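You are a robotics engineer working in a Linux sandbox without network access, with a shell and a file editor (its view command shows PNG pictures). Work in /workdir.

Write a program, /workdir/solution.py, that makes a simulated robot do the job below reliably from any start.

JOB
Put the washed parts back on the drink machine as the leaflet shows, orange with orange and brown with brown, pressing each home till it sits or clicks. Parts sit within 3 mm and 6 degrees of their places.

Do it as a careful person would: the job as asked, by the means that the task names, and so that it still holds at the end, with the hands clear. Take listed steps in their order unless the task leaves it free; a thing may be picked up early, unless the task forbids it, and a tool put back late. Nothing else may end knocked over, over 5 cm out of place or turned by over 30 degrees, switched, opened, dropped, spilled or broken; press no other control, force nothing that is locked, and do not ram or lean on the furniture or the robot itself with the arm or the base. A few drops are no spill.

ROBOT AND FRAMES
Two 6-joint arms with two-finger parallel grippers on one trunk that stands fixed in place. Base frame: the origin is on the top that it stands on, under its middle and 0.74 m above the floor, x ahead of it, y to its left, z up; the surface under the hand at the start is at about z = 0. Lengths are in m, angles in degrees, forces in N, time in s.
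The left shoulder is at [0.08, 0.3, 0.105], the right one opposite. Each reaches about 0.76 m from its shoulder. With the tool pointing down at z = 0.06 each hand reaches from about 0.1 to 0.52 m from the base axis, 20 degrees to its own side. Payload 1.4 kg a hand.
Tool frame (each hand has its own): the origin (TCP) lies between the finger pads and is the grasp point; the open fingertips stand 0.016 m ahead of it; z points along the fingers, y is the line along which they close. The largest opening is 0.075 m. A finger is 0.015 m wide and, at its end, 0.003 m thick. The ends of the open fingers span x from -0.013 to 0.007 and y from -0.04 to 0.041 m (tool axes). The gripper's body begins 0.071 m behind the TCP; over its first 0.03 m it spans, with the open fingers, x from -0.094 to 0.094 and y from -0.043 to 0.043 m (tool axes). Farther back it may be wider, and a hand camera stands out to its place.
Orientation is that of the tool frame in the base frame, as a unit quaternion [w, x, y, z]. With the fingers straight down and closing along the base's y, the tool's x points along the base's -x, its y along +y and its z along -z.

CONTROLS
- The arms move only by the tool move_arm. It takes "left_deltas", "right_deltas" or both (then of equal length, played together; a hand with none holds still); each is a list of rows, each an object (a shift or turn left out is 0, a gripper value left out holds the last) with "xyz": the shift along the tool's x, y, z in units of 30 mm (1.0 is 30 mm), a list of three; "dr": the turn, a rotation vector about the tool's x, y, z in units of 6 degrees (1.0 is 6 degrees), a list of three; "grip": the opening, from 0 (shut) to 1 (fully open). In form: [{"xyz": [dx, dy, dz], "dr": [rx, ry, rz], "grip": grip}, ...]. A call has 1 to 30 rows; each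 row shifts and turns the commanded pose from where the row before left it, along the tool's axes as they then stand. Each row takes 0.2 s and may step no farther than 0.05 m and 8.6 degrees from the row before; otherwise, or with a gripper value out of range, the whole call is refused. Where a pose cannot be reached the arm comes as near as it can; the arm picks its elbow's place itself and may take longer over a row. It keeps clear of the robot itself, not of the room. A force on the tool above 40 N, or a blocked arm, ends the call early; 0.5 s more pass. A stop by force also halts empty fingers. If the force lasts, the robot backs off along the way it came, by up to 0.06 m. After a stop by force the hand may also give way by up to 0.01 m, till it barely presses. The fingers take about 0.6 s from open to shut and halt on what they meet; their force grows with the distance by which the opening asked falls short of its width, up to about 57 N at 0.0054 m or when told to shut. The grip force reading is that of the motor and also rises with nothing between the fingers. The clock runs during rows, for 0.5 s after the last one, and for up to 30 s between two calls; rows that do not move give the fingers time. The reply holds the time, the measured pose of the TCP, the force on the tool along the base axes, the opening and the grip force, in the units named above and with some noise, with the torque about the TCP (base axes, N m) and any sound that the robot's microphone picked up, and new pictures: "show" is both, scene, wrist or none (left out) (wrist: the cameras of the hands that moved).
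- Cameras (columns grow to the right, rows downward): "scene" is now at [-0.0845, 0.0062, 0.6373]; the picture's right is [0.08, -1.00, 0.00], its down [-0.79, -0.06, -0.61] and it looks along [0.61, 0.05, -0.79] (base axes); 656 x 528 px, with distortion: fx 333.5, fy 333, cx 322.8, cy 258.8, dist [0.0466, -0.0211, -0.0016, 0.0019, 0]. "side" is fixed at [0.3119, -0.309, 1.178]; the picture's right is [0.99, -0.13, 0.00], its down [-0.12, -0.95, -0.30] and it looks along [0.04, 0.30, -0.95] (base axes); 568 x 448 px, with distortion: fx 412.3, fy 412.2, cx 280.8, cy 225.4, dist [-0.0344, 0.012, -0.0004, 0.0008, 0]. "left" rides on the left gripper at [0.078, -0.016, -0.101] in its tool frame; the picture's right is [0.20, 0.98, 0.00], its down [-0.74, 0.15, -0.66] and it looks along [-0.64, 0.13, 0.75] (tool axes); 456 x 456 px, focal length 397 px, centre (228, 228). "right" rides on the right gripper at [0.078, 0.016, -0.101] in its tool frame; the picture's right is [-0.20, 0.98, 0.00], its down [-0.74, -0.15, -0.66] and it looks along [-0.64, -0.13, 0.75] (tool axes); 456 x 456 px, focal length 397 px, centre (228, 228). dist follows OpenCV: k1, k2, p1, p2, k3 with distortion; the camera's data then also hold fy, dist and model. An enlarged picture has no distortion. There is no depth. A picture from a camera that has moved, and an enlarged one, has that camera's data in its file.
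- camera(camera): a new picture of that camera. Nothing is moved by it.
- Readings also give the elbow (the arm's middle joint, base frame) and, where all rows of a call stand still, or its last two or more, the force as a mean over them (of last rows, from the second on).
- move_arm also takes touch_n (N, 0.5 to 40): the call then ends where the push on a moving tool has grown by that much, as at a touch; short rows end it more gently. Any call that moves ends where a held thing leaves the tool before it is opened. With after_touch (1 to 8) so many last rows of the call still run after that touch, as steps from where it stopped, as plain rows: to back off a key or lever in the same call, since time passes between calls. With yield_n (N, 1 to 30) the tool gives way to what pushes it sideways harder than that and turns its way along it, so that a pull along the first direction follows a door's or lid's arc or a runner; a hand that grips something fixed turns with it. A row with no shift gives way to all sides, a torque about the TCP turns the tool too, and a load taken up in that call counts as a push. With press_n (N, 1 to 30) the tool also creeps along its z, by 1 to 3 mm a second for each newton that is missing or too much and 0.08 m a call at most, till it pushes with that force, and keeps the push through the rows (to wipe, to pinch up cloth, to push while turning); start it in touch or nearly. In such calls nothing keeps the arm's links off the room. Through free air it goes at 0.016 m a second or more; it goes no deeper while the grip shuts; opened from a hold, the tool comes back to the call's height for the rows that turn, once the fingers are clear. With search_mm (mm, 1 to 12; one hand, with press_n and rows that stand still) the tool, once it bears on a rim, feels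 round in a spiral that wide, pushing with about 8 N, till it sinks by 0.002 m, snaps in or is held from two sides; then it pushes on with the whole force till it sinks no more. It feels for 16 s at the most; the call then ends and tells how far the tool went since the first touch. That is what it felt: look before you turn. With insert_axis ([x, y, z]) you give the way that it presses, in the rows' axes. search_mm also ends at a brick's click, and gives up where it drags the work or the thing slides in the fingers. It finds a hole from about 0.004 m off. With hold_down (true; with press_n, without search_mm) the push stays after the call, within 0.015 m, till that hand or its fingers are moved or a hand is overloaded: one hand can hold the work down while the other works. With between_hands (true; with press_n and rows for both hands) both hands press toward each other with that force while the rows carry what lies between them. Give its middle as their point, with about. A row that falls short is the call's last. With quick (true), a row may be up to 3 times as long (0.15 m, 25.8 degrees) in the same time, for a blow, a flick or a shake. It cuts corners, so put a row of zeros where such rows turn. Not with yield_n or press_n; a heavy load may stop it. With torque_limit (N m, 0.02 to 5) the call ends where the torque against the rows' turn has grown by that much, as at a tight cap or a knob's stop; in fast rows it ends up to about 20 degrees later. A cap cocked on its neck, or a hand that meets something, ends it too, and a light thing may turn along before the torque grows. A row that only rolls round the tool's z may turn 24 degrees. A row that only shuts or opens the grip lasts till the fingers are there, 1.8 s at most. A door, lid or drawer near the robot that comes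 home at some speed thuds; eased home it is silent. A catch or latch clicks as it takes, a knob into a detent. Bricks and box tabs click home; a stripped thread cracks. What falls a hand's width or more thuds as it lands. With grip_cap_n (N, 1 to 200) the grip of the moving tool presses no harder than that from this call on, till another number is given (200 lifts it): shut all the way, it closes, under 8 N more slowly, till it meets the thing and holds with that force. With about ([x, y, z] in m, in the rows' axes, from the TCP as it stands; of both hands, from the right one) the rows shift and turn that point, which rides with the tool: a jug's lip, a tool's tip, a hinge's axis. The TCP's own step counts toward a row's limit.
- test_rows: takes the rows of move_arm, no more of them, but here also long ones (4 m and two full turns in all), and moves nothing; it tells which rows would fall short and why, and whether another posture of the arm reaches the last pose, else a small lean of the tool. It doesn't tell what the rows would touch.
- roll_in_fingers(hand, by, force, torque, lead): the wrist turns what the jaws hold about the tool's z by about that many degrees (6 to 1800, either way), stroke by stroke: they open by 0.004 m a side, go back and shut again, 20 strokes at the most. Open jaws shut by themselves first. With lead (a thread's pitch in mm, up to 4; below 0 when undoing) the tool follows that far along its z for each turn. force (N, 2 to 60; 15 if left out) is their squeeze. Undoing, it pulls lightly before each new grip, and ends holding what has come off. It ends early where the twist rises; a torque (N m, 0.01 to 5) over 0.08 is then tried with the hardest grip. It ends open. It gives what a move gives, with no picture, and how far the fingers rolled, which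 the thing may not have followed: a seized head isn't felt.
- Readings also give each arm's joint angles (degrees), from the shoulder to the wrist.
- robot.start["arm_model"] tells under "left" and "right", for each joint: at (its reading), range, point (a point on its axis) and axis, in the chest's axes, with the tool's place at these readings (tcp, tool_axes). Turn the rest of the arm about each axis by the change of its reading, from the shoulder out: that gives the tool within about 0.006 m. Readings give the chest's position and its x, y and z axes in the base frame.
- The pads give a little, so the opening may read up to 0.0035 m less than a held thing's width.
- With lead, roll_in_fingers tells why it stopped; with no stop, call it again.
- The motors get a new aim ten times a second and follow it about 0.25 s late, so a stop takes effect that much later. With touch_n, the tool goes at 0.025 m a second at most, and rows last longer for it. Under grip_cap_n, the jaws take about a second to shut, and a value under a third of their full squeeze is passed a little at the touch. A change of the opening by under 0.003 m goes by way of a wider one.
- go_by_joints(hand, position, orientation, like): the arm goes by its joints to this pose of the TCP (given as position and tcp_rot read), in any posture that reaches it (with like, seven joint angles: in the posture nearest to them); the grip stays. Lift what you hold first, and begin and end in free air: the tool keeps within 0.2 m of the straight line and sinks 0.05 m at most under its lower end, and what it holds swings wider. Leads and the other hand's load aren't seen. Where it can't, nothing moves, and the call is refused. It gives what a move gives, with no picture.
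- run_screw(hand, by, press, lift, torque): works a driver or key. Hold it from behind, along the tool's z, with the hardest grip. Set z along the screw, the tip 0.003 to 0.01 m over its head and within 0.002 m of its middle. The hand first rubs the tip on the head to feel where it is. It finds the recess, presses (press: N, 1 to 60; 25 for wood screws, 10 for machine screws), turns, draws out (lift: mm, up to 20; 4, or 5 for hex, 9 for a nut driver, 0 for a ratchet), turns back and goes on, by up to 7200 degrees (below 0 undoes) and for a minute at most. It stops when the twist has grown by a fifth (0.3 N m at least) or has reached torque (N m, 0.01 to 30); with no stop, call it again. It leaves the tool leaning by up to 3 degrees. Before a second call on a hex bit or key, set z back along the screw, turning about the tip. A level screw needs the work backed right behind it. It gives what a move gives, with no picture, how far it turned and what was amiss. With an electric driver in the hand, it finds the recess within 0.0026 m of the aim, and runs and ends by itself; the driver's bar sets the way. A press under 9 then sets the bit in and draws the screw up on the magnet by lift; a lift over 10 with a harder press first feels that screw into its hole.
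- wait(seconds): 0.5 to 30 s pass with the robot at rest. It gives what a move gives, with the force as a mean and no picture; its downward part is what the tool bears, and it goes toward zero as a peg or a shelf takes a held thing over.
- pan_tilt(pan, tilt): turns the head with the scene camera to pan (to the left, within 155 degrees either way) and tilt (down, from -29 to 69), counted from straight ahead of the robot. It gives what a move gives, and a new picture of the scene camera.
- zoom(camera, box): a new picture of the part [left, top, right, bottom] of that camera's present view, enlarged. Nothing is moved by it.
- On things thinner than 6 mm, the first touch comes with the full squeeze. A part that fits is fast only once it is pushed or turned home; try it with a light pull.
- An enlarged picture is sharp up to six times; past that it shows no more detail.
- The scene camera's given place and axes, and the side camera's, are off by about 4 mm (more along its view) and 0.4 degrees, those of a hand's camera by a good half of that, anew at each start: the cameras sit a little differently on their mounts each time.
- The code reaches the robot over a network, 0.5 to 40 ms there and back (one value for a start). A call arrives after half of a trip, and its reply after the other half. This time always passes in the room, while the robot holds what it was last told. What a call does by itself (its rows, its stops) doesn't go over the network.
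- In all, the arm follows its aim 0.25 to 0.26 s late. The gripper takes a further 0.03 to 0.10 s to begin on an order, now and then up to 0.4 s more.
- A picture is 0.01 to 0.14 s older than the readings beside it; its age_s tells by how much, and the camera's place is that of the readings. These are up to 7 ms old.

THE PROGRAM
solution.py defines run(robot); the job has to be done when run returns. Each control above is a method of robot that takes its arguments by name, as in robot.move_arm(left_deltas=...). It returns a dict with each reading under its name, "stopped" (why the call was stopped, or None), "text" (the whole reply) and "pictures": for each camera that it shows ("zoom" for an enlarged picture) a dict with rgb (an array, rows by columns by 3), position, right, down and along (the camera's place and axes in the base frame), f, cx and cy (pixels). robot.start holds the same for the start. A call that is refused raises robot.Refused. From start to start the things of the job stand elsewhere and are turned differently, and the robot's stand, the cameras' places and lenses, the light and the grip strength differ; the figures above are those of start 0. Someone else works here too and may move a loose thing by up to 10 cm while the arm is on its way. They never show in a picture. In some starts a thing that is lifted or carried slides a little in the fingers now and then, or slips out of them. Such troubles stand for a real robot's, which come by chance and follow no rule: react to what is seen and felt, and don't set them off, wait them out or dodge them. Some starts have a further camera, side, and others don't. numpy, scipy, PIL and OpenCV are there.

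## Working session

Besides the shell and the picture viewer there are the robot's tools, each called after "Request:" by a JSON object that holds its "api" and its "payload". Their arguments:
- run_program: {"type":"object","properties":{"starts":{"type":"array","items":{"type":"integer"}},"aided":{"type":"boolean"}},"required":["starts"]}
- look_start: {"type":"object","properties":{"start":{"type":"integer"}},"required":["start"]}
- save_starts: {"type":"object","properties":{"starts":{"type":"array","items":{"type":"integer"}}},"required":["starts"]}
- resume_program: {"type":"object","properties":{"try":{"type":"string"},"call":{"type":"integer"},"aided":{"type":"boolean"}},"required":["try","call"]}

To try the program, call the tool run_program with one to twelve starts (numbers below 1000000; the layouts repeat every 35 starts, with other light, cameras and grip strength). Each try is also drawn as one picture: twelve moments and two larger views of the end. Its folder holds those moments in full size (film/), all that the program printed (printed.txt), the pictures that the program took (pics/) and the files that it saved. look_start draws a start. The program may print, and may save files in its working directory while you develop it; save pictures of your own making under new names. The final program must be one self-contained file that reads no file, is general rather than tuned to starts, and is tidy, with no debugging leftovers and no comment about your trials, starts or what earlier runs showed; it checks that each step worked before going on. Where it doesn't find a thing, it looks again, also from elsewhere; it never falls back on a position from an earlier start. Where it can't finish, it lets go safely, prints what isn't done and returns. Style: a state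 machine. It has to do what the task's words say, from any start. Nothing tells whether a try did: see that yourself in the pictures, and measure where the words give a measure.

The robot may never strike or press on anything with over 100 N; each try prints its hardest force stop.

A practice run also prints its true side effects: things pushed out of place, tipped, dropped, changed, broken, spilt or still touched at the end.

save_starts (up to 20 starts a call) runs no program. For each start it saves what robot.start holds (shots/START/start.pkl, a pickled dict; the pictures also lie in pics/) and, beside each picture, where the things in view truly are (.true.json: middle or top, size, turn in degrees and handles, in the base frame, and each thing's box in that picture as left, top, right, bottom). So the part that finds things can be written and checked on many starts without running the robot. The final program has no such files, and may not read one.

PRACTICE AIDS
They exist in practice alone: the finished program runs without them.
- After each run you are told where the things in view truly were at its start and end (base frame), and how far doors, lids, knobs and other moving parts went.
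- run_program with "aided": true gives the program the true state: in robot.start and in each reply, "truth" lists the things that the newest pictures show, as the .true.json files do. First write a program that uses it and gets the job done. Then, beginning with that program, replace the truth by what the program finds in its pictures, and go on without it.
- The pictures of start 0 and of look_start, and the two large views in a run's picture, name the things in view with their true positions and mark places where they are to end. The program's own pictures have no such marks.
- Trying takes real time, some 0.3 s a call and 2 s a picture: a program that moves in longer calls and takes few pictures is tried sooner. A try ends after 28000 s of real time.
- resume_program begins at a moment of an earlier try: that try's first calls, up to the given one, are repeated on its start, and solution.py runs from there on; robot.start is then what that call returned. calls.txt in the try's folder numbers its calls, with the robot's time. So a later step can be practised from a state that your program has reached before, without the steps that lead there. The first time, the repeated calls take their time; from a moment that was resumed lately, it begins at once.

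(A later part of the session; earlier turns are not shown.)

```bash
cd /workdir; wc -l src/*
```

```text
   138 src/10_geometry.py
   178 src/20_solids.py
   154 src/30_shapes.py
   183 src/35_parts.py
   263 src/40_vision.py
   129 src/50_kinematics.py
   245 src/60_arm.py
   137 src/70_planning.py
   234 src/80_bench.py
   140 src/85_grasps.py
   409 src/90_job.py
  2210 total
```

```bash
cd /workdir; cat src/90_job.py
```

```text
# --------------------------------------------------------------------------
# The job, as a state machine: each state does one step and names the next
# --------------------------------------------------------------------------

PATIENCE = 6


def aside(side):
    return hand_at(150, 470 * side, 190, 50 * side, 15)


def drawn_back(hand):
    return shift(z=15) @ hand @ shift(z=-20)


class Job:
    def __init__(self, robot):
        self.robot, self.bench = robot, Bench(robot)
        self.todo = list(self.bench.parts)
        self.failures = Counter()       # of each state, with the present part
        self.arm, self.grasp, self.origin = self.bench.arms[LEFT], None, None
        self.gate = self.misses = 0

    def run(self, state=None):
        state = state or self.survey
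        while state:
            try:
                state = state()
            except (Trouble, self.robot.Refused) as trouble:
                state = self.after(state, trouble)

    def after(self, state, trouble):
        """The state that follows on a step that did not work."""
        self.failures[state.__name__] += 1
        self.bench.pause()
        if self.failures[state.__name__] < PATIENCE:
            return state if state in (self.survey, self.put_back, self.finish) else self.recover
        if state == self.finish:
            print(f"Not done: drawing the hands clear ({trouble}).")
            return None
        if state == self.put_back:
            print(f"Not done: laying down what is held ({trouble}).")
            return self.finish
        print(f"Not done: {self.part.title} ({trouble})", *(part.title for part in self.todo[1:]), sep=", ")
        return self.put_back

    # Where the present part is, and where it has to go

    @property
    def part(self):
        return self.todo[0]

    @property
    def kind(self):
        return self.part.kind

    @property
    def other(self):
        return self.bench.arms[-self.arm.side]

    @property
    def home(self):
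        return self.bench.machine.world @ self.part.home

    @property
    def way(self):
        return self.bench.machine.world[:3, :3] @ self.kind.way

    @property
    def leads(self):
        return np.array(self.kind.gates[self.gate].leads) * MM

    @property
    def leading(self):
        """The middle of the leading points, in the hand."""
        return carry(self.part.local, self.leads.mean(0))

    @property
    def stations(self):
        """The part's poses through its gate; from the second miss on, each try aims a little elsewhere."""
        count = max(self.misses - 1, 0)
        across = min(0.6 * count, 2.5) * np.roll([np.cos(2.4 * count), np.sin(2.4 * count), 0], self.kind.level)
        return [shift(*across) @ station for station in self.kind.stations(self.arm.side, self.gate)]

    def before(self, distance):
        return shift(*-distance * self.kind.way) @ self.stations[0]

    def carrying(self, station):
        """The hand's pose that brings the part to a pose relative to its home."""
        return self.home @ station @ inverse(self.part.local)

    def off(self, station):
        """How far (mm) the part's leading points are from those of a pose: short of it, and beside the way."""
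        miss = (carry(self.home @ station, self.leads) - carry(self.part.world, self.leads)) / MM
        return (miss @ self.way).max(), np.linalg.norm(np.cross(miss, self.way), axis=1).max()

    def past_gate(self):
        short, beside = self.off(self.kind.gates[self.gate].place)
        return beside < 7 and (short < -1.5 or self.arm.clicked)

    def near_gate(self):
        short, beside = self.off(self.kind.gates[self.gate].place)
        return beside < 12 and short < 12

    def sits(self):
        """Whether the last look showed the part in its place; what has been put right before is judged more mildly."""
        distance, angle = np.array(self.part.astray()) / (1 + self.failures["check"] / 4)
        return self.part.pressed and self.bench.sight(self.part) > 0.25 and distance < 2.4 and angle < 4.5

    # Moves that several states share

    def go(self, arm, goal, opening=None):
        room = Room(arm, self.bench.obstacles(arm), arm.width if opening is None else opening, arm.held)
        arm.travel(room.route(arm.chain.joints(goal)), opening=opening)

    def clear_view(self):
        for side, arm in self.bench.arms.items():
            if arm.held is None:
                self.go(arm, aside(side))

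    def vantages(self, side):
        return (self.bench.machine.world @ hand_at(-40, 190 * side, 190, -10 * side, 20),
                self.bench.mats[side].world @ hand_at(-110, 0, 150, 0, 10))

    def post(self, arm, station, bodies):
        """Bring a hand to where it sees the part at a station, clear of the other arm's bodies."""
        x, y, z = carry(self.part.home @ station, self.part.shape.middle) / MM
        posts, costs = [], []
        for back, out, high, yaw, pitch in product(range(-130, 0, 30), range(110, 240, 30), range(160, 330, 25),
                                                   (-14, 0, 14), (-7, 0, 7)):
            ahead, across = x - back, y - out * arm.side
            aim = np.arctan2([across, z - high], [ahead, np.hypot(ahead, across) + 128]) / DEG
            posts.append(hand_at(back, out * arm.side, high, aim[0] + yaw, aim[1] + 60 + pitch))
            costs.append(abs(high - z - 75) / 40 + abs(abs(aim[0]) - 65) / 12 + abs(out - 150) / 60
                         + abs(yaw) / 14 + abs(pitch) / 7)
        posts, costs = self.bench.machine.world @ np.array(posts), np.array(costs)
        room = Room(arm, self.bench.standing() + bodies, 0)
        q = arm.chain.joints(posts)
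        good = np.argsort(costs + np.maximum(12 - room.leeway(q), 0))[:250]
        costs = costs[good] + np.maximum(12 - room.leeway(q[good]), 0) + np.maximum(28 - room.gaps(q[good]) / MM, 0) / 2
        self.go(arm, posts[good[np.nanargmin(costs)]], 0)
        self.bench.look(arm)

    def post_watcher(self, *workings):
        """Let the other hand watch the part go in, clear of the working arm at some poses."""
        ghosts = [body for working in workings for body in self.arm.ghost(self.arm.chain.joints(working))]
        self.post(self.other, self.before(0), ghosts)

    def look(self):
        self.bench.look(self.arm, self.part, self.other)

    def let_go(self, arm):
        if arm.held is not None:
            arm.held.attach(self.bench.machine)
            arm.held = None
        if arm.width > 0.6:
            arm.grip(max(self.kind.opening, arm.width + 8))
        arm.travel(way_out(arm, arm.hand.world, arm.width, self.bench.obstacles(arm)), 14)

    # The states

    def survey(self):
        bench = self.bench
        for side, arm in bench.arms.items():
            up = shift(-40, 0, 60) @ arm.hand.world @ spin(y=-12)
            arm.travel(np.vstack([arm.line(up), arm.chain.joints(aside(side))]), 40)
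        bench.survey()
        for part in bench.missing(self.todo):
            bench.search(part)
        for side, arm in bench.arms.items():
            bench.find_fingers(arm)
            for place in self.vantages(side):
                self.go(arm, place)
                bench.look(arm)
        return self.plan

    def plan(self):
        self.origin, self.gate = self.part.world, 0
        self.grasp = Planner(self.bench, self.part).grasp()
        self.arm = self.grasp.arm
        return self.pick

    def pick(self):
        bench, arm, other, part, opening = self.bench, self.arm, self.other, self.part, self.kind.opening
        grip = self.grasp.lean @ self.grasp.grip
        reach = arm.line(shift(z=50) @ part.world @ grip, part.world @ grip)
        if other.held is None and not Room(arm, other.bodies, opening).gaps(reach).min() > 25 * MM:
            self.go(other, aside(other.side))
        above = inverse(part.world) @ arm.chain.tool(way_out(arm, part.world @ grip, opening, bench.obstacles(arm))[-1])
        self.go(arm, part.world @ above, opening)
        bench.look(arm, part)
        if bench.sight(part) < 0.3 or (not self.failures and bench.missing(self.todo)):
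            raise Trouble("it is not where it was")
        arm.travel(np.vstack([arm.line(part.world @ above), arm.line(part.world @ grip, part.world @ above)]), 12)
        arm.span = self.kind.width
        arm.grip(0)
        if not arm.holding():
            raise Trouble("the fingers did not close on it")
        if other.held is part:
            self.let_go(other)
        self.origin, part.placed, part.pressed = part.world, False, False
        part.put(part.world @ self.grasp.lean)
        part.doubt = part.doubt + seen_from(inverse(grip), spread(0.1, 1.5, 0.1, 0.01, 0.01, 2))
        bench.look(arm, part)
        part.attach(arm.hand)
        arm.held, arm.clicked, part.taken, part.clear = part, False, part.local, 1.0
        if self.past_gate():
            self.post_watcher(arm.hand.world)
            self.look()
            return self.advance
        return self.lift

    def lift(self):
        arm = self.arm
        room = Room(arm, self.bench.obstacles(arm), arm.width)
        tops = [shift(z=height) @ arm.hand.world for height in (35, 25, 15)]
        arm.glide(next((top for top in tops if np.isfinite(room.strain(top[None]))[0]), tops[-1]))
        self.bench.look(arm, self.part)
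        return self.carry if self.grasp.spot is None else self.set_down

    def set_down(self):
        arm, part, spot = self.arm, self.part, self.grasp.spot
        self.go(self.other, aside(self.other.side))
        self.go(arm, shift(z=15) @ spot @ inverse(part.local))
        self.bench.look(arm, part)
        arm.push(spot @ inverse(part.local), DOWN, carry(part.local, part.shape.middle), 3)
        self.bench.look(arm, part)
        part.doubt = spread(2, 2, 1, 0.5, 0.5, 2)
        if self.kind.stands:
            self.let_go(arm)
            part.put(shift(*part.world[:2, 3] / MM, spot[2, 3] / MM) @ spin(z=heading(part.world)))
            part.doubt = lying(2, 2)
        else:
            part.attach(self.bench.machine)
        return self.plan

    def carry(self):
        arm, part, kind = self.arm, self.part, self.kind
        strains = Planner(self.bench, part).placing(arm.side, kind.alike @ inverse(part.local), 4)
        turned = inverse(kind.alike[strains.argmin()])
        part.local, part.taken, self.gate = part.local @ turned, part.taken @ turned, 0
        if arm.side != part.side:
            self.go(self.other, aside(self.other.side))
            self.go(arm, self.carrying(self.before(15)))
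        self.post_watcher(self.carrying(self.before(10)), self.carrying(kind.rest))
        self.go(arm, self.carrying(self.before(15)))
        self.look()
        return self.align

    def align(self):
        within = 2.2 if self.kind.gates[self.gate].cant else 1.3
        for _ in range(3):
            self.arm.approach(self.carrying(self.before(3)), self.way, carry(self.part.local, self.leads), 0.6 * within)
            self.look()
            if self.off(self.before(3))[1] < within:
                break
        return self.enter

    def enter(self):
        arm, force = self.arm, self.kind.gates[self.gate].force
        arm.clicked = False
        if force:
            arm.push(self.carrying(self.before(-2)), self.way, self.leading, force, wiggle=self.misses % 2 * force / 2)
        else:
            arm.feel([self.carrying(station) for station in self.stations[1:]])
        self.look()
        if self.past_gate():
            return self.advance
        self.misses += 1
        if self.misses % 4 == 0:
            raise Trouble("it does not go in")
        return self.align

    def advance(self):
        if self.gate + 1 == len(self.kind.gates):
            return self.press
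        self.gate, self.misses = self.gate + 1, 0
        if self.past_gate():
            return self.advance
        self.arm.glide(self.carrying(self.before(6)), 4)
        return self.align

    def press(self):
        arm, kind, failed = self.arm, self.kind, self.failures["press"]
        for force in kind.forces:
            arm.push(self.carrying(kind.rest), self.way, self.leading, force)
            if not arm.clicked or self.off(kind.rest)[0] > 2.5:
                self.look()
            short, beside = self.off(kind.rest)
            within = 8 if kind.shoves is not None else 1.5 + arm.clicked + failed / 2
            caught = arm.clicked or not kind.clicks or (failed and force == kind.forces[-1])
            if caught and short < within and beside < within + 3.5:
                self.part.pressed = True
                return self.release
        raise Trouble("it does not go all the way in")

    def release(self):
        part = self.part
        part.placed, part.doubt = True, spread(2, 2, 2, 2, 2, 2)
        self.let_go(self.arm)
        if self.kind.shoves is not None:
            return self.shove
        part.local = part.home
        for seat in self.bench.parts:
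            if part.goes_on(seat) and seat.kind.shoves is not None:
                self.todo.insert(0, seat)
                return self.shove
        return self.check

    def shove(self):
        arm, part, kind = self.arm, self.part, self.kind
        room = Room(arm, self.bench.obstacles(arm, part), 0)
        back = shift(*-10 * kind.way)
        strains = room.strain(part.world @ back @ kind.shoves) + room.strain(self.home @ kind.shoves)
        if not np.isfinite(strains.min()):
            raise Trouble("no finger reaches it")
        hand = kind.shoves[strains.argmin()]
        ends = np.array([part.world @ back @ hand, self.home @ hand])
        if Room(arm, self.other.bodies, 0).gaps(arm.chain.joints(ends)).min() < 12 * MM:
            self.post_watcher(*ends)
        self.go(arm, drawn_back(ends[0]), 0)
        self.look()
        arm.approach(part.world @ back @ hand, self.way, TIPS[:1], 1.5)
        arm.push(self.home @ shift(*3 * kind.way) @ hand, self.way, TIPS[1], kind.forces[-1], 6, kind.wiggle)
        arm.glide(self.home @ shift(*-20 * kind.way) @ hand)
        part.local, part.doubt, part.pressed = part.home, spread(*kind.slack) / 8, True
        self.let_go(arm)
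        return self.check

    def check(self):
        part = self.part
        self.look()
        if not self.sits():
            for arm in (self.arm, self.other):
                self.post(arm, np.eye(4), self.bench.arms[-arm.side].bodies)
            self.look()
        if not self.sits():
            raise Trouble("it does not sit in its place")
        self.todo.pop(0)
        astray = motion(difference(part.home, part.local) * [1, 1, 0, 0, 0, part.kind.turns != ROUND])
        for other in self.todo:
            if other.goes_on(part) and not other.placed:
                other.home = part.home @ astray @ inverse(part.home) @ other.home
        if self.todo and self.part.placed:
            return self.check
        self.failures, self.gate, self.misses = Counter(), 0, 0
        return self.plan if self.todo else self.finish

    def recover(self):
        arm, part = self.arm, self.part
        if arm.held is not None and arm.holding():
            if self.near_gate():
                self.look()
                return self.advance if self.past_gate() else self.align
            self.bench.look(arm, part)
            return self.carry if self.grasp.spot is None else self.set_down
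        if arm.held is not None and self.near_gate():
            return self.release
        self.let_go(arm)
        if self.other.held is part:
            return self.plan
        if part.placed and self.bench.sight(part) > 0.25:
            return self.shove if self.kind.shoves is not None and self.off(np.eye(4))[1] < 8 else self.plan
        return self.search

    def search(self):
        bench, part = self.bench, self.part
        last, moved = part.world, [other for other in bench.missing(self.todo) if other is not part]
        self.clear_view()
        for other in moved:
            bench.search(other)
        part.put(self.origin)
        if not bench.search(part):
            part.put(last)
            if not any(bench.search_all(part, camera, whole) for camera, whole in self.outlooks()):
                raise Trouble("it was not found")
        part.face_home()
        part.placed = part.astray()[0] < 15
        return self.plan

    def outlooks(self):
        """The head's view, and then views from the hands, for as long as they are asked for."""
        yield "scene", self.bench.overview
        for side, arm in self.bench.arms.items():
            for place in self.vantages(side):
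                self.go(arm, place)
                self.bench.look(arm)
                yield arm.name, arm.view
            self.go(arm, aside(side))

    def put_back(self):
        """Lay what is still held where it came from."""
        for arm in self.bench.arms.values():
            if arm.held is not None:
                if arm.holding() and arm.held.parent is arm.hand and not self.past_gate():
                    self.go(arm, shift(z=25) @ self.origin @ inverse(arm.held.local))
                    self.bench.look(arm, arm.held)
                    arm.glide(self.origin @ inverse(arm.held.local), 4)
                self.let_go(arm)
        return self.finish

    def finish(self):
        self.clear_view()


def run(robot):
    Job(robot).run()
```

```bash
cd /workdir; cat src/85_grasps.py; cat src/35_parts.py
```

```text
# --------------------------------------------------------------------------
# Choosing a hand and a grip for a part, and a spot where it can change grips
# --------------------------------------------------------------------------

@dataclass
class Grasp:
    strain: float
    arm: Arm
    grip: np.ndarray            # the hand's pose in the part's frame
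    width: float                # of the part, between the fingers
    turn: np.ndarray = None     # how that frame is turned as the part is gripped
    spot: np.ndarray = None     # where it is taken first, if it cannot go straight home
    handed: bool = False        # whether the other hand takes it over there


def easiest(grasps, count=None):
    return sorted((grasp for grasp in grasps if np.isfinite(grasp.strain)), key=lambda grasp: grasp.strain)[:count]


class Planner:
    """Plans for one part; after setbacks its choices vary."""

    def __init__(self, bench, part, setbacks=0):
        self.bench, self.part, self.kind = bench, part, part.kind
        self.bodies = bench.standing(part)
        self.random, self.whim = np.random.default_rng(setbacks), min(0.2 * max(setbacks - 1, 0), 0.6)

    def room(self, arm, width, others=()):
        return Room(arm, [*self.bodies, *others], self.kind.opening(width))

    def lifting(self, room, hands):
        """The strain of gripping the part and lifting it."""
        return room.strain(hands) + room.strain(shift(z=15) @ hands)

    def placing(self, arm, grips, give=0):
        """The strain of putting the part in."""
        home, room = self.bench.machine.world @ self.part.home, self.room(arm, self.kind.width)
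        stations = (self.kind.before(10, arm.side), self.kind.rest)
        return sum(room.strain(home @ station @ grips, give) for station in stations)

    def lever(self, grips):
        return np.linalg.norm((grips @ PAD)[:, :2, 3] - self.part.shape.middle[:2], axis=1) * self.kind.weight * 15

    def picks(self, arm, width, grips):
        """For each of some grips, the easiest way to take hold of the part with it."""
        other, turned = self.bench.arms[-arm.side], (self.kind.leans[:, None] @ self.kind.alike).reshape(-1, 4, 4)
        room = self.room(arm, width, other.bodies if other.held else ())
        strains = self.lifting(room, self.part.world @ turned[:, None] @ grips) + (turned[:, 2, 2:3] < 0.999)
        strains = (strains + self.lever(grips)) * np.exp(self.whim * self.random.normal(size=len(grips)))
        return [Grasp(strains[i, j], arm, grips[j], width, turned[i]) for j, i in enumerate(strains.argmin(0))]

    def puts(self, arm):
        """For each of the part's grips, the easiest way to put it in."""
        grips = self.kind.grips
        strains = self.placing(arm, self.kind.alike[:, None] @ grips).min(0) + (arm.side != self.part.side)
        return [Grasp(strain, arm, grip, self.kind.width) for strain, grip in zip(strains, grips)]

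    def pinches(self, arm):
        """Ways to take hold of the part that serve only to turn it."""
        for width, grips in self.kind.pinches:
            spheres = place_beads(grips, self.room(arm, width).hand)
            grips = grips[clearance(spheres, [Body("part", self.part.shape)]) > MM]
            yield from self.picks(arm, width, grips)

    def grasp(self):
        """The easiest way to take the part home, straight if that is possible."""
        arms = [arm for arm in self.bench.arms.values() if arm.held is None]
        picks = [pick for arm in arms for pick in self.picks(arm, self.kind.width, self.kind.grips)]
        puts = [put for arm in arms for put in self.puts(arm)]
        best = easiest((replace(pick, strain=pick.strain + put.strain) for pick, put in zip(picks, puts)), 1)
        if not best or best[0].strain > 8:
            best = easiest(best + self.by_way_of([UPRIGHT], easiest(picks, 8), not self.kind.stands), 1)
        if not best or best[0].strain > 25:
            best = easiest(best + self.turned_over(picks + [pinch for arm in arms for pinch in self.pinches(arm)]), 1)
        if not best:
            raise Trouble("no grip reaches it")
        return best[0]

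    def regrasp(self, arm):
        """The way to another grip on a part that lies badly in the hand."""
        best = self.turned_over([Grasp(0, arm, inverse(self.part.local), arm.span)])
        if not best:
            raise Trouble("it lies badly in the hand")
        return best[0]

    def turned_over(self, picks):
        picks = easiest(picks)
        picks = picks[::len(picks) // 60 + 1]
        tumbles = [UPRIGHT] * self.kind.stands + self.kind.tumbles
        return self.by_way_of(tumbles, picks, False) or self.by_way_of(None, picks, True)

    def spots(self, tumbles, count=8000):
        """Free poses before the machine and the mats, lying on the table or else in the air, and how tight each is."""
        spots = turns(2, self.random.uniform(-np.pi, np.pi, count))
        if tumbles:
            spots[:, :2, 3] = self.random.uniform((40, -360), (240, 360), (count, 2)) * MM
            spots = spots @ np.resize([self.part.resting(tumble) for tumble in tumbles], (count, 4, 4))
        else:
            spots[:, :3, :3] = Rotation.from_quat(self.random.normal(size=(count, 4))).as_matrix()
            spots[:, :3, 3] = self.random.uniform((120, -150, 100), (260, 150, 260), (count, 3)) * MM
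        beside = [body for body in self.bodies if not tumbles or body is not self.bench.table]
        gaps = clearance(place_beads(spots, outline_beads(self.part.shape, 24)), beside) / MM
        return spots[gaps > 12], 20 / (gaps[gaps > 12] - 5)

    def ease(self, grasp, spots):
        """A quick measure of how well a grasp reaches spots, clear of the joints' ends and of the table."""
        hands, chain, bulk = spots @ grasp.grip, grasp.arm.chain, self.room(grasp.arm, grasp.width).bulk
        lowest = (hands[:, 2, :3] @ bulk[:, :3].T + hands[:, 2, 3:] - bulk[:, 3]).min(1)
        return np.minimum(chain.leeway(chain.joints(hands)), 2 * lowest / MM)

    def by_way_of(self, tumbles, picks, handed):
        """The easiest of some grasps that brings the part to a spot from which another takes it home, or none."""
        puts = easiest((replace(put, strain=put.strain + lever, grip=turned @ put.grip)
                        for arm in self.bench.arms.values() for put, lever in zip(self.puts(arm), self.lever(self.kind.grips))
                        for turned in self.kind.alike[::max(self.kind.turns // 2, 1)]), 40)
        if not picks or not puts:
            return []
        spots, tight = self.spots(tumbles)
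        eases = np.array([[np.max([self.ease(g, spots) for g in grasps if g.arm is arm] + [-tight], 0)
                           for arm in self.bench.arms.values()] for grasps in (picks, puts)])
        ease = np.minimum(eases[0], eases[1, ::-1] if handed else eases[1].max(0)).max(0)
        likely = np.argsort(tight + 12 / np.maximum(ease, 0.1))[:200]
        spots, tight = spots[likely], tight[likely]
        first, second = (np.array([g.strain + self.lifting(self.room(g.arm, g.width), spots @ g.grip) for g in grasps])
                         for grasps in (picks, puts))
        total = first[:, None] + second + tight + 2
        if handed:
            total[np.equal.outer([g.arm.side for g in picks], [g.arm.side for g in puts])] = np.inf
        for i, j, k in zip(*np.unravel_index(np.argsort(total.ravel())[:600], total.shape)):
            if not handed or (np.isfinite(total[i, j, k]) and self.apart(picks[i], puts[j], spots[k])):
                return easiest([replace(picks[i], strain=total[i, j, k], spot=spots[k], handed=handed)])
        return []

    def apart(self, giver, taker, spot):
        """Whether two hands can hold the part at the same time."""
        ghost = giver.arm.ghost(giver.arm.chain.joints(spot @ giver.grip), self.kind.opening(giver.width))
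        hands = spot @ taker.grip @ np.array([np.eye(4), shift(z=-35)])
        return (Room(taker.arm, ghost, self.kind.opening(taker.width)).gaps(taker.arm.chain.joints(hands)) > 5 * MM).all()


# --------------------------------------------------------------------------
# The parts: where each lies, where it belongs, and how it is held
# --------------------------------------------------------------------------

PAD = shift(-3, 0, 7)
TIPS = np.array([(6, 0, 16), (-8, 0, 16), (-31, 0, -13)]) * MM
WIDEST = 75.0
DOWN, AHEAD = np.array([0.0, 0.0, -1.0]), np.array([1.0, 0.0, 0.0])


def holds(xs, lows, pitches, ys=(0,), yaws=(0,), rolls=(0,)):
    """Poses of the hand on a part: the pads at x and y, the fingertips as low as given, the hand leaning."""
    result = []
    for x, y, low, yaw, pitch, roll in product(xs, ys, lows, yaws, pitches, rolls):
        hand = hand_at(0, 0, 0, yaw, pitch)
        hand[:3, 3] = np.array([x, y, low]) * MM - [*carry(hand, PAD[:3, 3])[:2], carry(hand, TIPS)[:, 2].min()]
        result.append(spin(x=roll) @ hand)
    return np.array(result)


def all_round(axis, *points):
    """Poses of the hand from every side, closing along an axis on one of some points, deep in the pads or at the tips."""
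    across = {"x": spin(z=90), "y": np.eye(4), "z": spin(x=90)}[axis]
    return np.array([shift(*point) @ across @ spin(y=pitch) @ spin(z=roll) @ shift(2, 0, -depth)
                     for point, pitch, roll, depth in product(points, range(0, 360, 15), (0, 180), (7, 11, 14.7))])


def corners(xs, y):
    return [(x, s * y, 0) for x in xs for s in SIDES]


@dataclass
class Gate:
    """Where a part meets an opening on its way home."""
    place: np.ndarray           # the part's pose there, from its home
    leads: list                 # the points of it (mm) that have to find the opening
    cant: tuple = None          # by how much one near corner dips, sideways and lengthwise, to go in first
    force: float = 0            # that it takes to get in, where a touch is not enough

    def stations(self, way, side):
        """The part's poses from the opening on; a canted one slides into a corner before it is levelled."""
        deep = 6 * way
        if not self.cant:
            return [self.place, shift(*deep) @ self.place]
        corner = min(self.leads, key=lambda lead: lead[0] - side * lead[1])
        canted = self.place @ tilt(corner, -side * self.cant[0], -self.cant[1])
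        inward = 3.5 * np.array([1, -side, 0])
        return [shift(*inward) @ canted, shift(*deep + inward) @ canted,
                shift(*deep - 1.4 * inward) @ canted, shift(*deep - 1.2 * inward) @ self.place]


@dataclass
class Kind:
    """What is known of a sort of part (mm, degrees, N)."""
    name: str
    shape: callable
    stand: tuple                # its usual place on the left mat; the right one is a mirror image
    home: tuple                 # its place on the machine, likewise, and its turn there
    width: float                # between the fingers
    grips: np.ndarray           # poses of the hand with which it can be put in
    gates: list
    tumbles: list               # the turns (about x and y) in which it can come to lie when it falls
    pinches: list               # further widths and poses of the hand, to turn it over with
    sides: tuple = SIDES        # the mats that have one
    seat: str = None            # the part that it goes on, if not the machine itself
    turns: int = 1              # in how many turns about the upright it looks the same
    spare: float = 16           # how much wider than it the fingers open
    weight: float = 0.3
    forces: tuple = (15, 22)    # that press it home, tried one after the other
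    clicks: bool = False
    level: bool = False         # whether it goes in from the front, not from above
    rest: np.ndarray = None     # its pose, from its home, where it is let go
    shoves: np.ndarray = None   # poses of the hand that push it on from there, shut or holding its end
    wiggles: tuple = ()         # the forces that rock it by its end where it catches
    slack: tuple = (8, 6, 6, 8, 8, 4)   # how far it can be from its home once it is in
    play: tuple = (0,)          # how it can lean where it stands
    stands: bool = True         # whether it stands safely on the table by itself

    def __post_init__(self):
        self.way = AHEAD if self.level else DOWN
        self.rest = np.eye(4) if self.rest is None else self.rest
        self.alike = np.array([spin(z=360 * i / self.turns) for i in range(self.turns)])
        self.leans = np.array([spin(x=angle) for angle in self.play])

    def opening(self, width):
        return min(width + self.spare, WIDEST)

    def stations(self, side, gate=0):
        return self.gates[gate].stations(self.way, side)

    def before(self, distance, side, gate=0):
        """Its pose so far before a gate, in the hand on a side."""
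        return shift(*-distance * self.way) @ self.stations(side, gate)[0]


ROUND = 24
UPRIGHT, OVER = (0, 0), (0, 180)
NOSE_UP = tilt((-43.6, 0, 0), y=-10)
KINDS = [
    Kind("pan", pan_shape, (140.5, -9.5, 8), (-11.2, 0, 8, 0), 2.4,
         holds([-46.3], [4.5], range(0, 41, 10), range(-60, 61, 20), (90, -90)),
         [Gate(shift(-107, 0, 3), corners([47.5], 95))], [OVER], [(2.4, all_round("y", (0, 93.8, 14)))],
         sides=(LEFT,), turns=2, spare=14, forces=(1, 4, 7), level=True, rest=shift(-45),
         shoves=holds([-57], [3], (40, 45, 50), (-20, 0, 20), range(-45, 46, 15), (-15, 0, 15))),
    Kind("grille", grille_shape, (140, 22, 8), (-11.2, 0, 18.2, 0), 2.8, holds((-33, -20, 0, 20), [7], range(0, 51, 5)),
         [Gate(shift(z=7.2) @ NOSE_UP, corners([-43.6], 91), (4, 0))], [(169, 0)],
         [(2.8, all_round("y", (0, 0, 14))), (3, all_round("z", (0, 86, 1.5), (38, 60, 1.5), (-38, 60, 1.5)))],
         sides=(RIGHT,), seat="pan", turns=2, spare=12, forces=(2, 4), rest=shift(-4) @ NOSE_UP),
    Kind("nozzle", nozzle_shape, (-140, 57, 9), (0, 50, 104.2, 0), 26.6, holds([0], [22.5], range(0, 56, 5)),
         [Gate(shift(z=20.6), [(0, 0, 0)])], [OVER, (0, 70)], [(26.6, all_round("y", (0, 0, 26)))],
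         turns=ROUND, forces=(20, 28), clicks=True, stands=False),
    Kind("funnel", funnel_shape, (-140, -10, 9), (0, 50, 129, 0), 53.8, holds([0], [22], range(0, 46, 5)),
         [Gate(shift(z=7), [(0, 0, 0)])], [OVER, (0, 48), (0, 90)], [(53.8, all_round("y", (0, 0, 30)))],
         seat="nozzle", turns=ROUND, stands=False),
    Kind("trap", trap_shape, (-135, -93, 8), (0, 50, 160.5, 0), 53.8, holds([0], [6], range(0, 46, 5)),
         [Gate(shift(z=5), corners(both(16), 16))], [OVER, (0, 90)], [(53.8, all_round("y", (0, 0, 9.8)))],
         seat="funnel", turns=ROUND),
    Kind("canister", canister_shape, (0, 0, 8), (86.3, 50, 172.2, 0), 56, holds([10], (45, 58), range(10, 61, 5)),
         [Gate(shift(z=6.3), corners((-40, 70), 28))], [(90, 0), (-90, 0), OVER, (0, 90)],
         [(56, all_round("y", (10, 0, 25), (10, 0, 55), (-20, 0, 40))),
          (2.9, all_round("x", (68.1, 0, 72), (-38.7, 0, 72))), (36.5, all_round("z", (-64, 0, 27)))],
         spare=19, weight=2, clicks=True),
    Kind("auger", auger_shape, (0, -73, 23), (77, 50, 195.5, 0), 14.8,
         holds([-64], [-5], range(10, 51, 5), rolls=range(-45, 46, 15)), [Gate(shift(-137), [(75, 0, 0)])],
         [], [(14.8, all_round("y", (-64, 0, 0)))],
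         seat="canister", spare=14, forces=(1, 3), level=True, rest=shift(-18), slack=(10, 0.5, 0.5, 0.1, 0.3, 0.3),
         shoves=holds([-74], [-8], (40, 50, 60), rolls=range(-30, 31, 15)), wiggles=(1.8, 2.4, 3)),
    Kind("chute", chute_shape, (-138, 130, 8), (16.4, 50, 178.9, 0), 40.8, holds((-15, -7), (14, 26), range(-25, 61, 5)),
         [Gate(shift(z=38.3), corners([-5], 19)), Gate(shift(z=9.4), [(14.8, 0, 29)])],
         [OVER, (90, 0), (-90, 0), (0, -90), (0, 70)],
         [(40.8, all_round("y", (-7, 0, 22))), (49.6, all_round("x", (0, 0, 39))),
          (42.9, all_round("z", (-23, 0, 21.5), (-7, 19, 21.5), (-7, -19, 21.5)))],
         seat="canister", forces=(4, 7, 10, 14), clicks=True),
    Kind("lid", lid_shape, (5, 97, 8), (101, 50, 247.2, 0), 13, holds((-14, 0), (10, 13), range(0, 56, 5)),
         [Gate(shift(z=5), corners(both(50.8), 23.9), force=5)], [OVER, (151, 0)],
         [(13, all_round("y", (0, 0, 15))), (57.4, all_round("y", (44, 0, 6.5))), (8, all_round("z", (42, 0, 4), (38, 17, 4)))],
         seat="canister", turns=2, clicks=True),
    Kind("panel", panel_shape, (25, -113, 8), (-38.2, 0, 125.4, -90), 5,
         holds((-85, -75, 30, 60, 85), [40], range(0, 61, 10)), [Gate(shift(z=34.6), [(-100, 0, 0), (100, 0, 0)])],
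         [(90, 0), (-90, 0)], [(54.8, all_round("z", (-30, 0, 27.4), (0, 0, 27.4), (30, 0, 27.4)))],
         sides=(RIGHT,), spare=10, weight=0.6, forces=(4, 8), play=(0, -6, 6), stands=False),
]


class Part(Body):
    def __init__(self, kind, side, mat):
        mirror = np.array([1, side, 1])
        super().__init__(kind.name, kind.shape(side), shift(*kind.stand * mirror), mat)
        self.kind, self.side = kind, side
        self.doubt = spread(2, 2, 0.05, 0.02, 0.02, 3)
        self.taken = None       # its pose in the hand, as last made sure of
        self.clear = 1.0        # how well it was then seen
        self.placed = False     # whether it has been let go on the machine
        self.pressed = False    # whether it has been pressed home
        self.home = shift(*kind.home[:3] * mirror) @ spin(z=kind.home[3])
        self.title = f"{NAMES[side]} {kind.name}" if len(kind.sides) > 1 else kind.name
        self.size = np.linalg.norm(self.shape.high - self.shape.low) / MM
        self.turn_step = min(300 / self.size, 5)

    def resting(self, tumble):
        """Its pose when it lies in some way on a level, with its middle over the origin."""
        rest = spin(*tumble)
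        return pose(None, [*-carry(rest, self.shape.middle)[:2], -carry(rest, self.shape.points)[:, 2].min()]) @ rest

    def rests(self):
        """All the ways in which it can lie, some way apart."""
        return [spin(z=yaw) @ self.resting(tumble) for tumble in (UPRIGHT, *self.kind.tumbles)
                for yaw in range(0, 360 // self.kind.turns if tumble in (UPRIGHT, OVER) else 360, 30)]

    def goes_on(self, other):
        return self.kind.seat == other.name and (self.side == other.side or len(other.kind.sides) == 1)

    def face_home(self):
        """Of the poses in which it looks the same, take the one nearest to that at its home."""
        self.local = max(self.local @ self.kind.alike, key=lambda local: np.trace(local[:3, :3].T @ self.home[:3, :3]))

    def astray(self):
        """How far it is from its home, in mm and in degrees."""
        between = inverse(self.home) @ self.local
        angle = lean(between) if self.kind.turns == ROUND else np.linalg.norm(turn_vector(between[:3, :3])) / DEG
        return np.linalg.norm(carry(between, self.shape.middle) - self.shape.middle) / MM, angle
```

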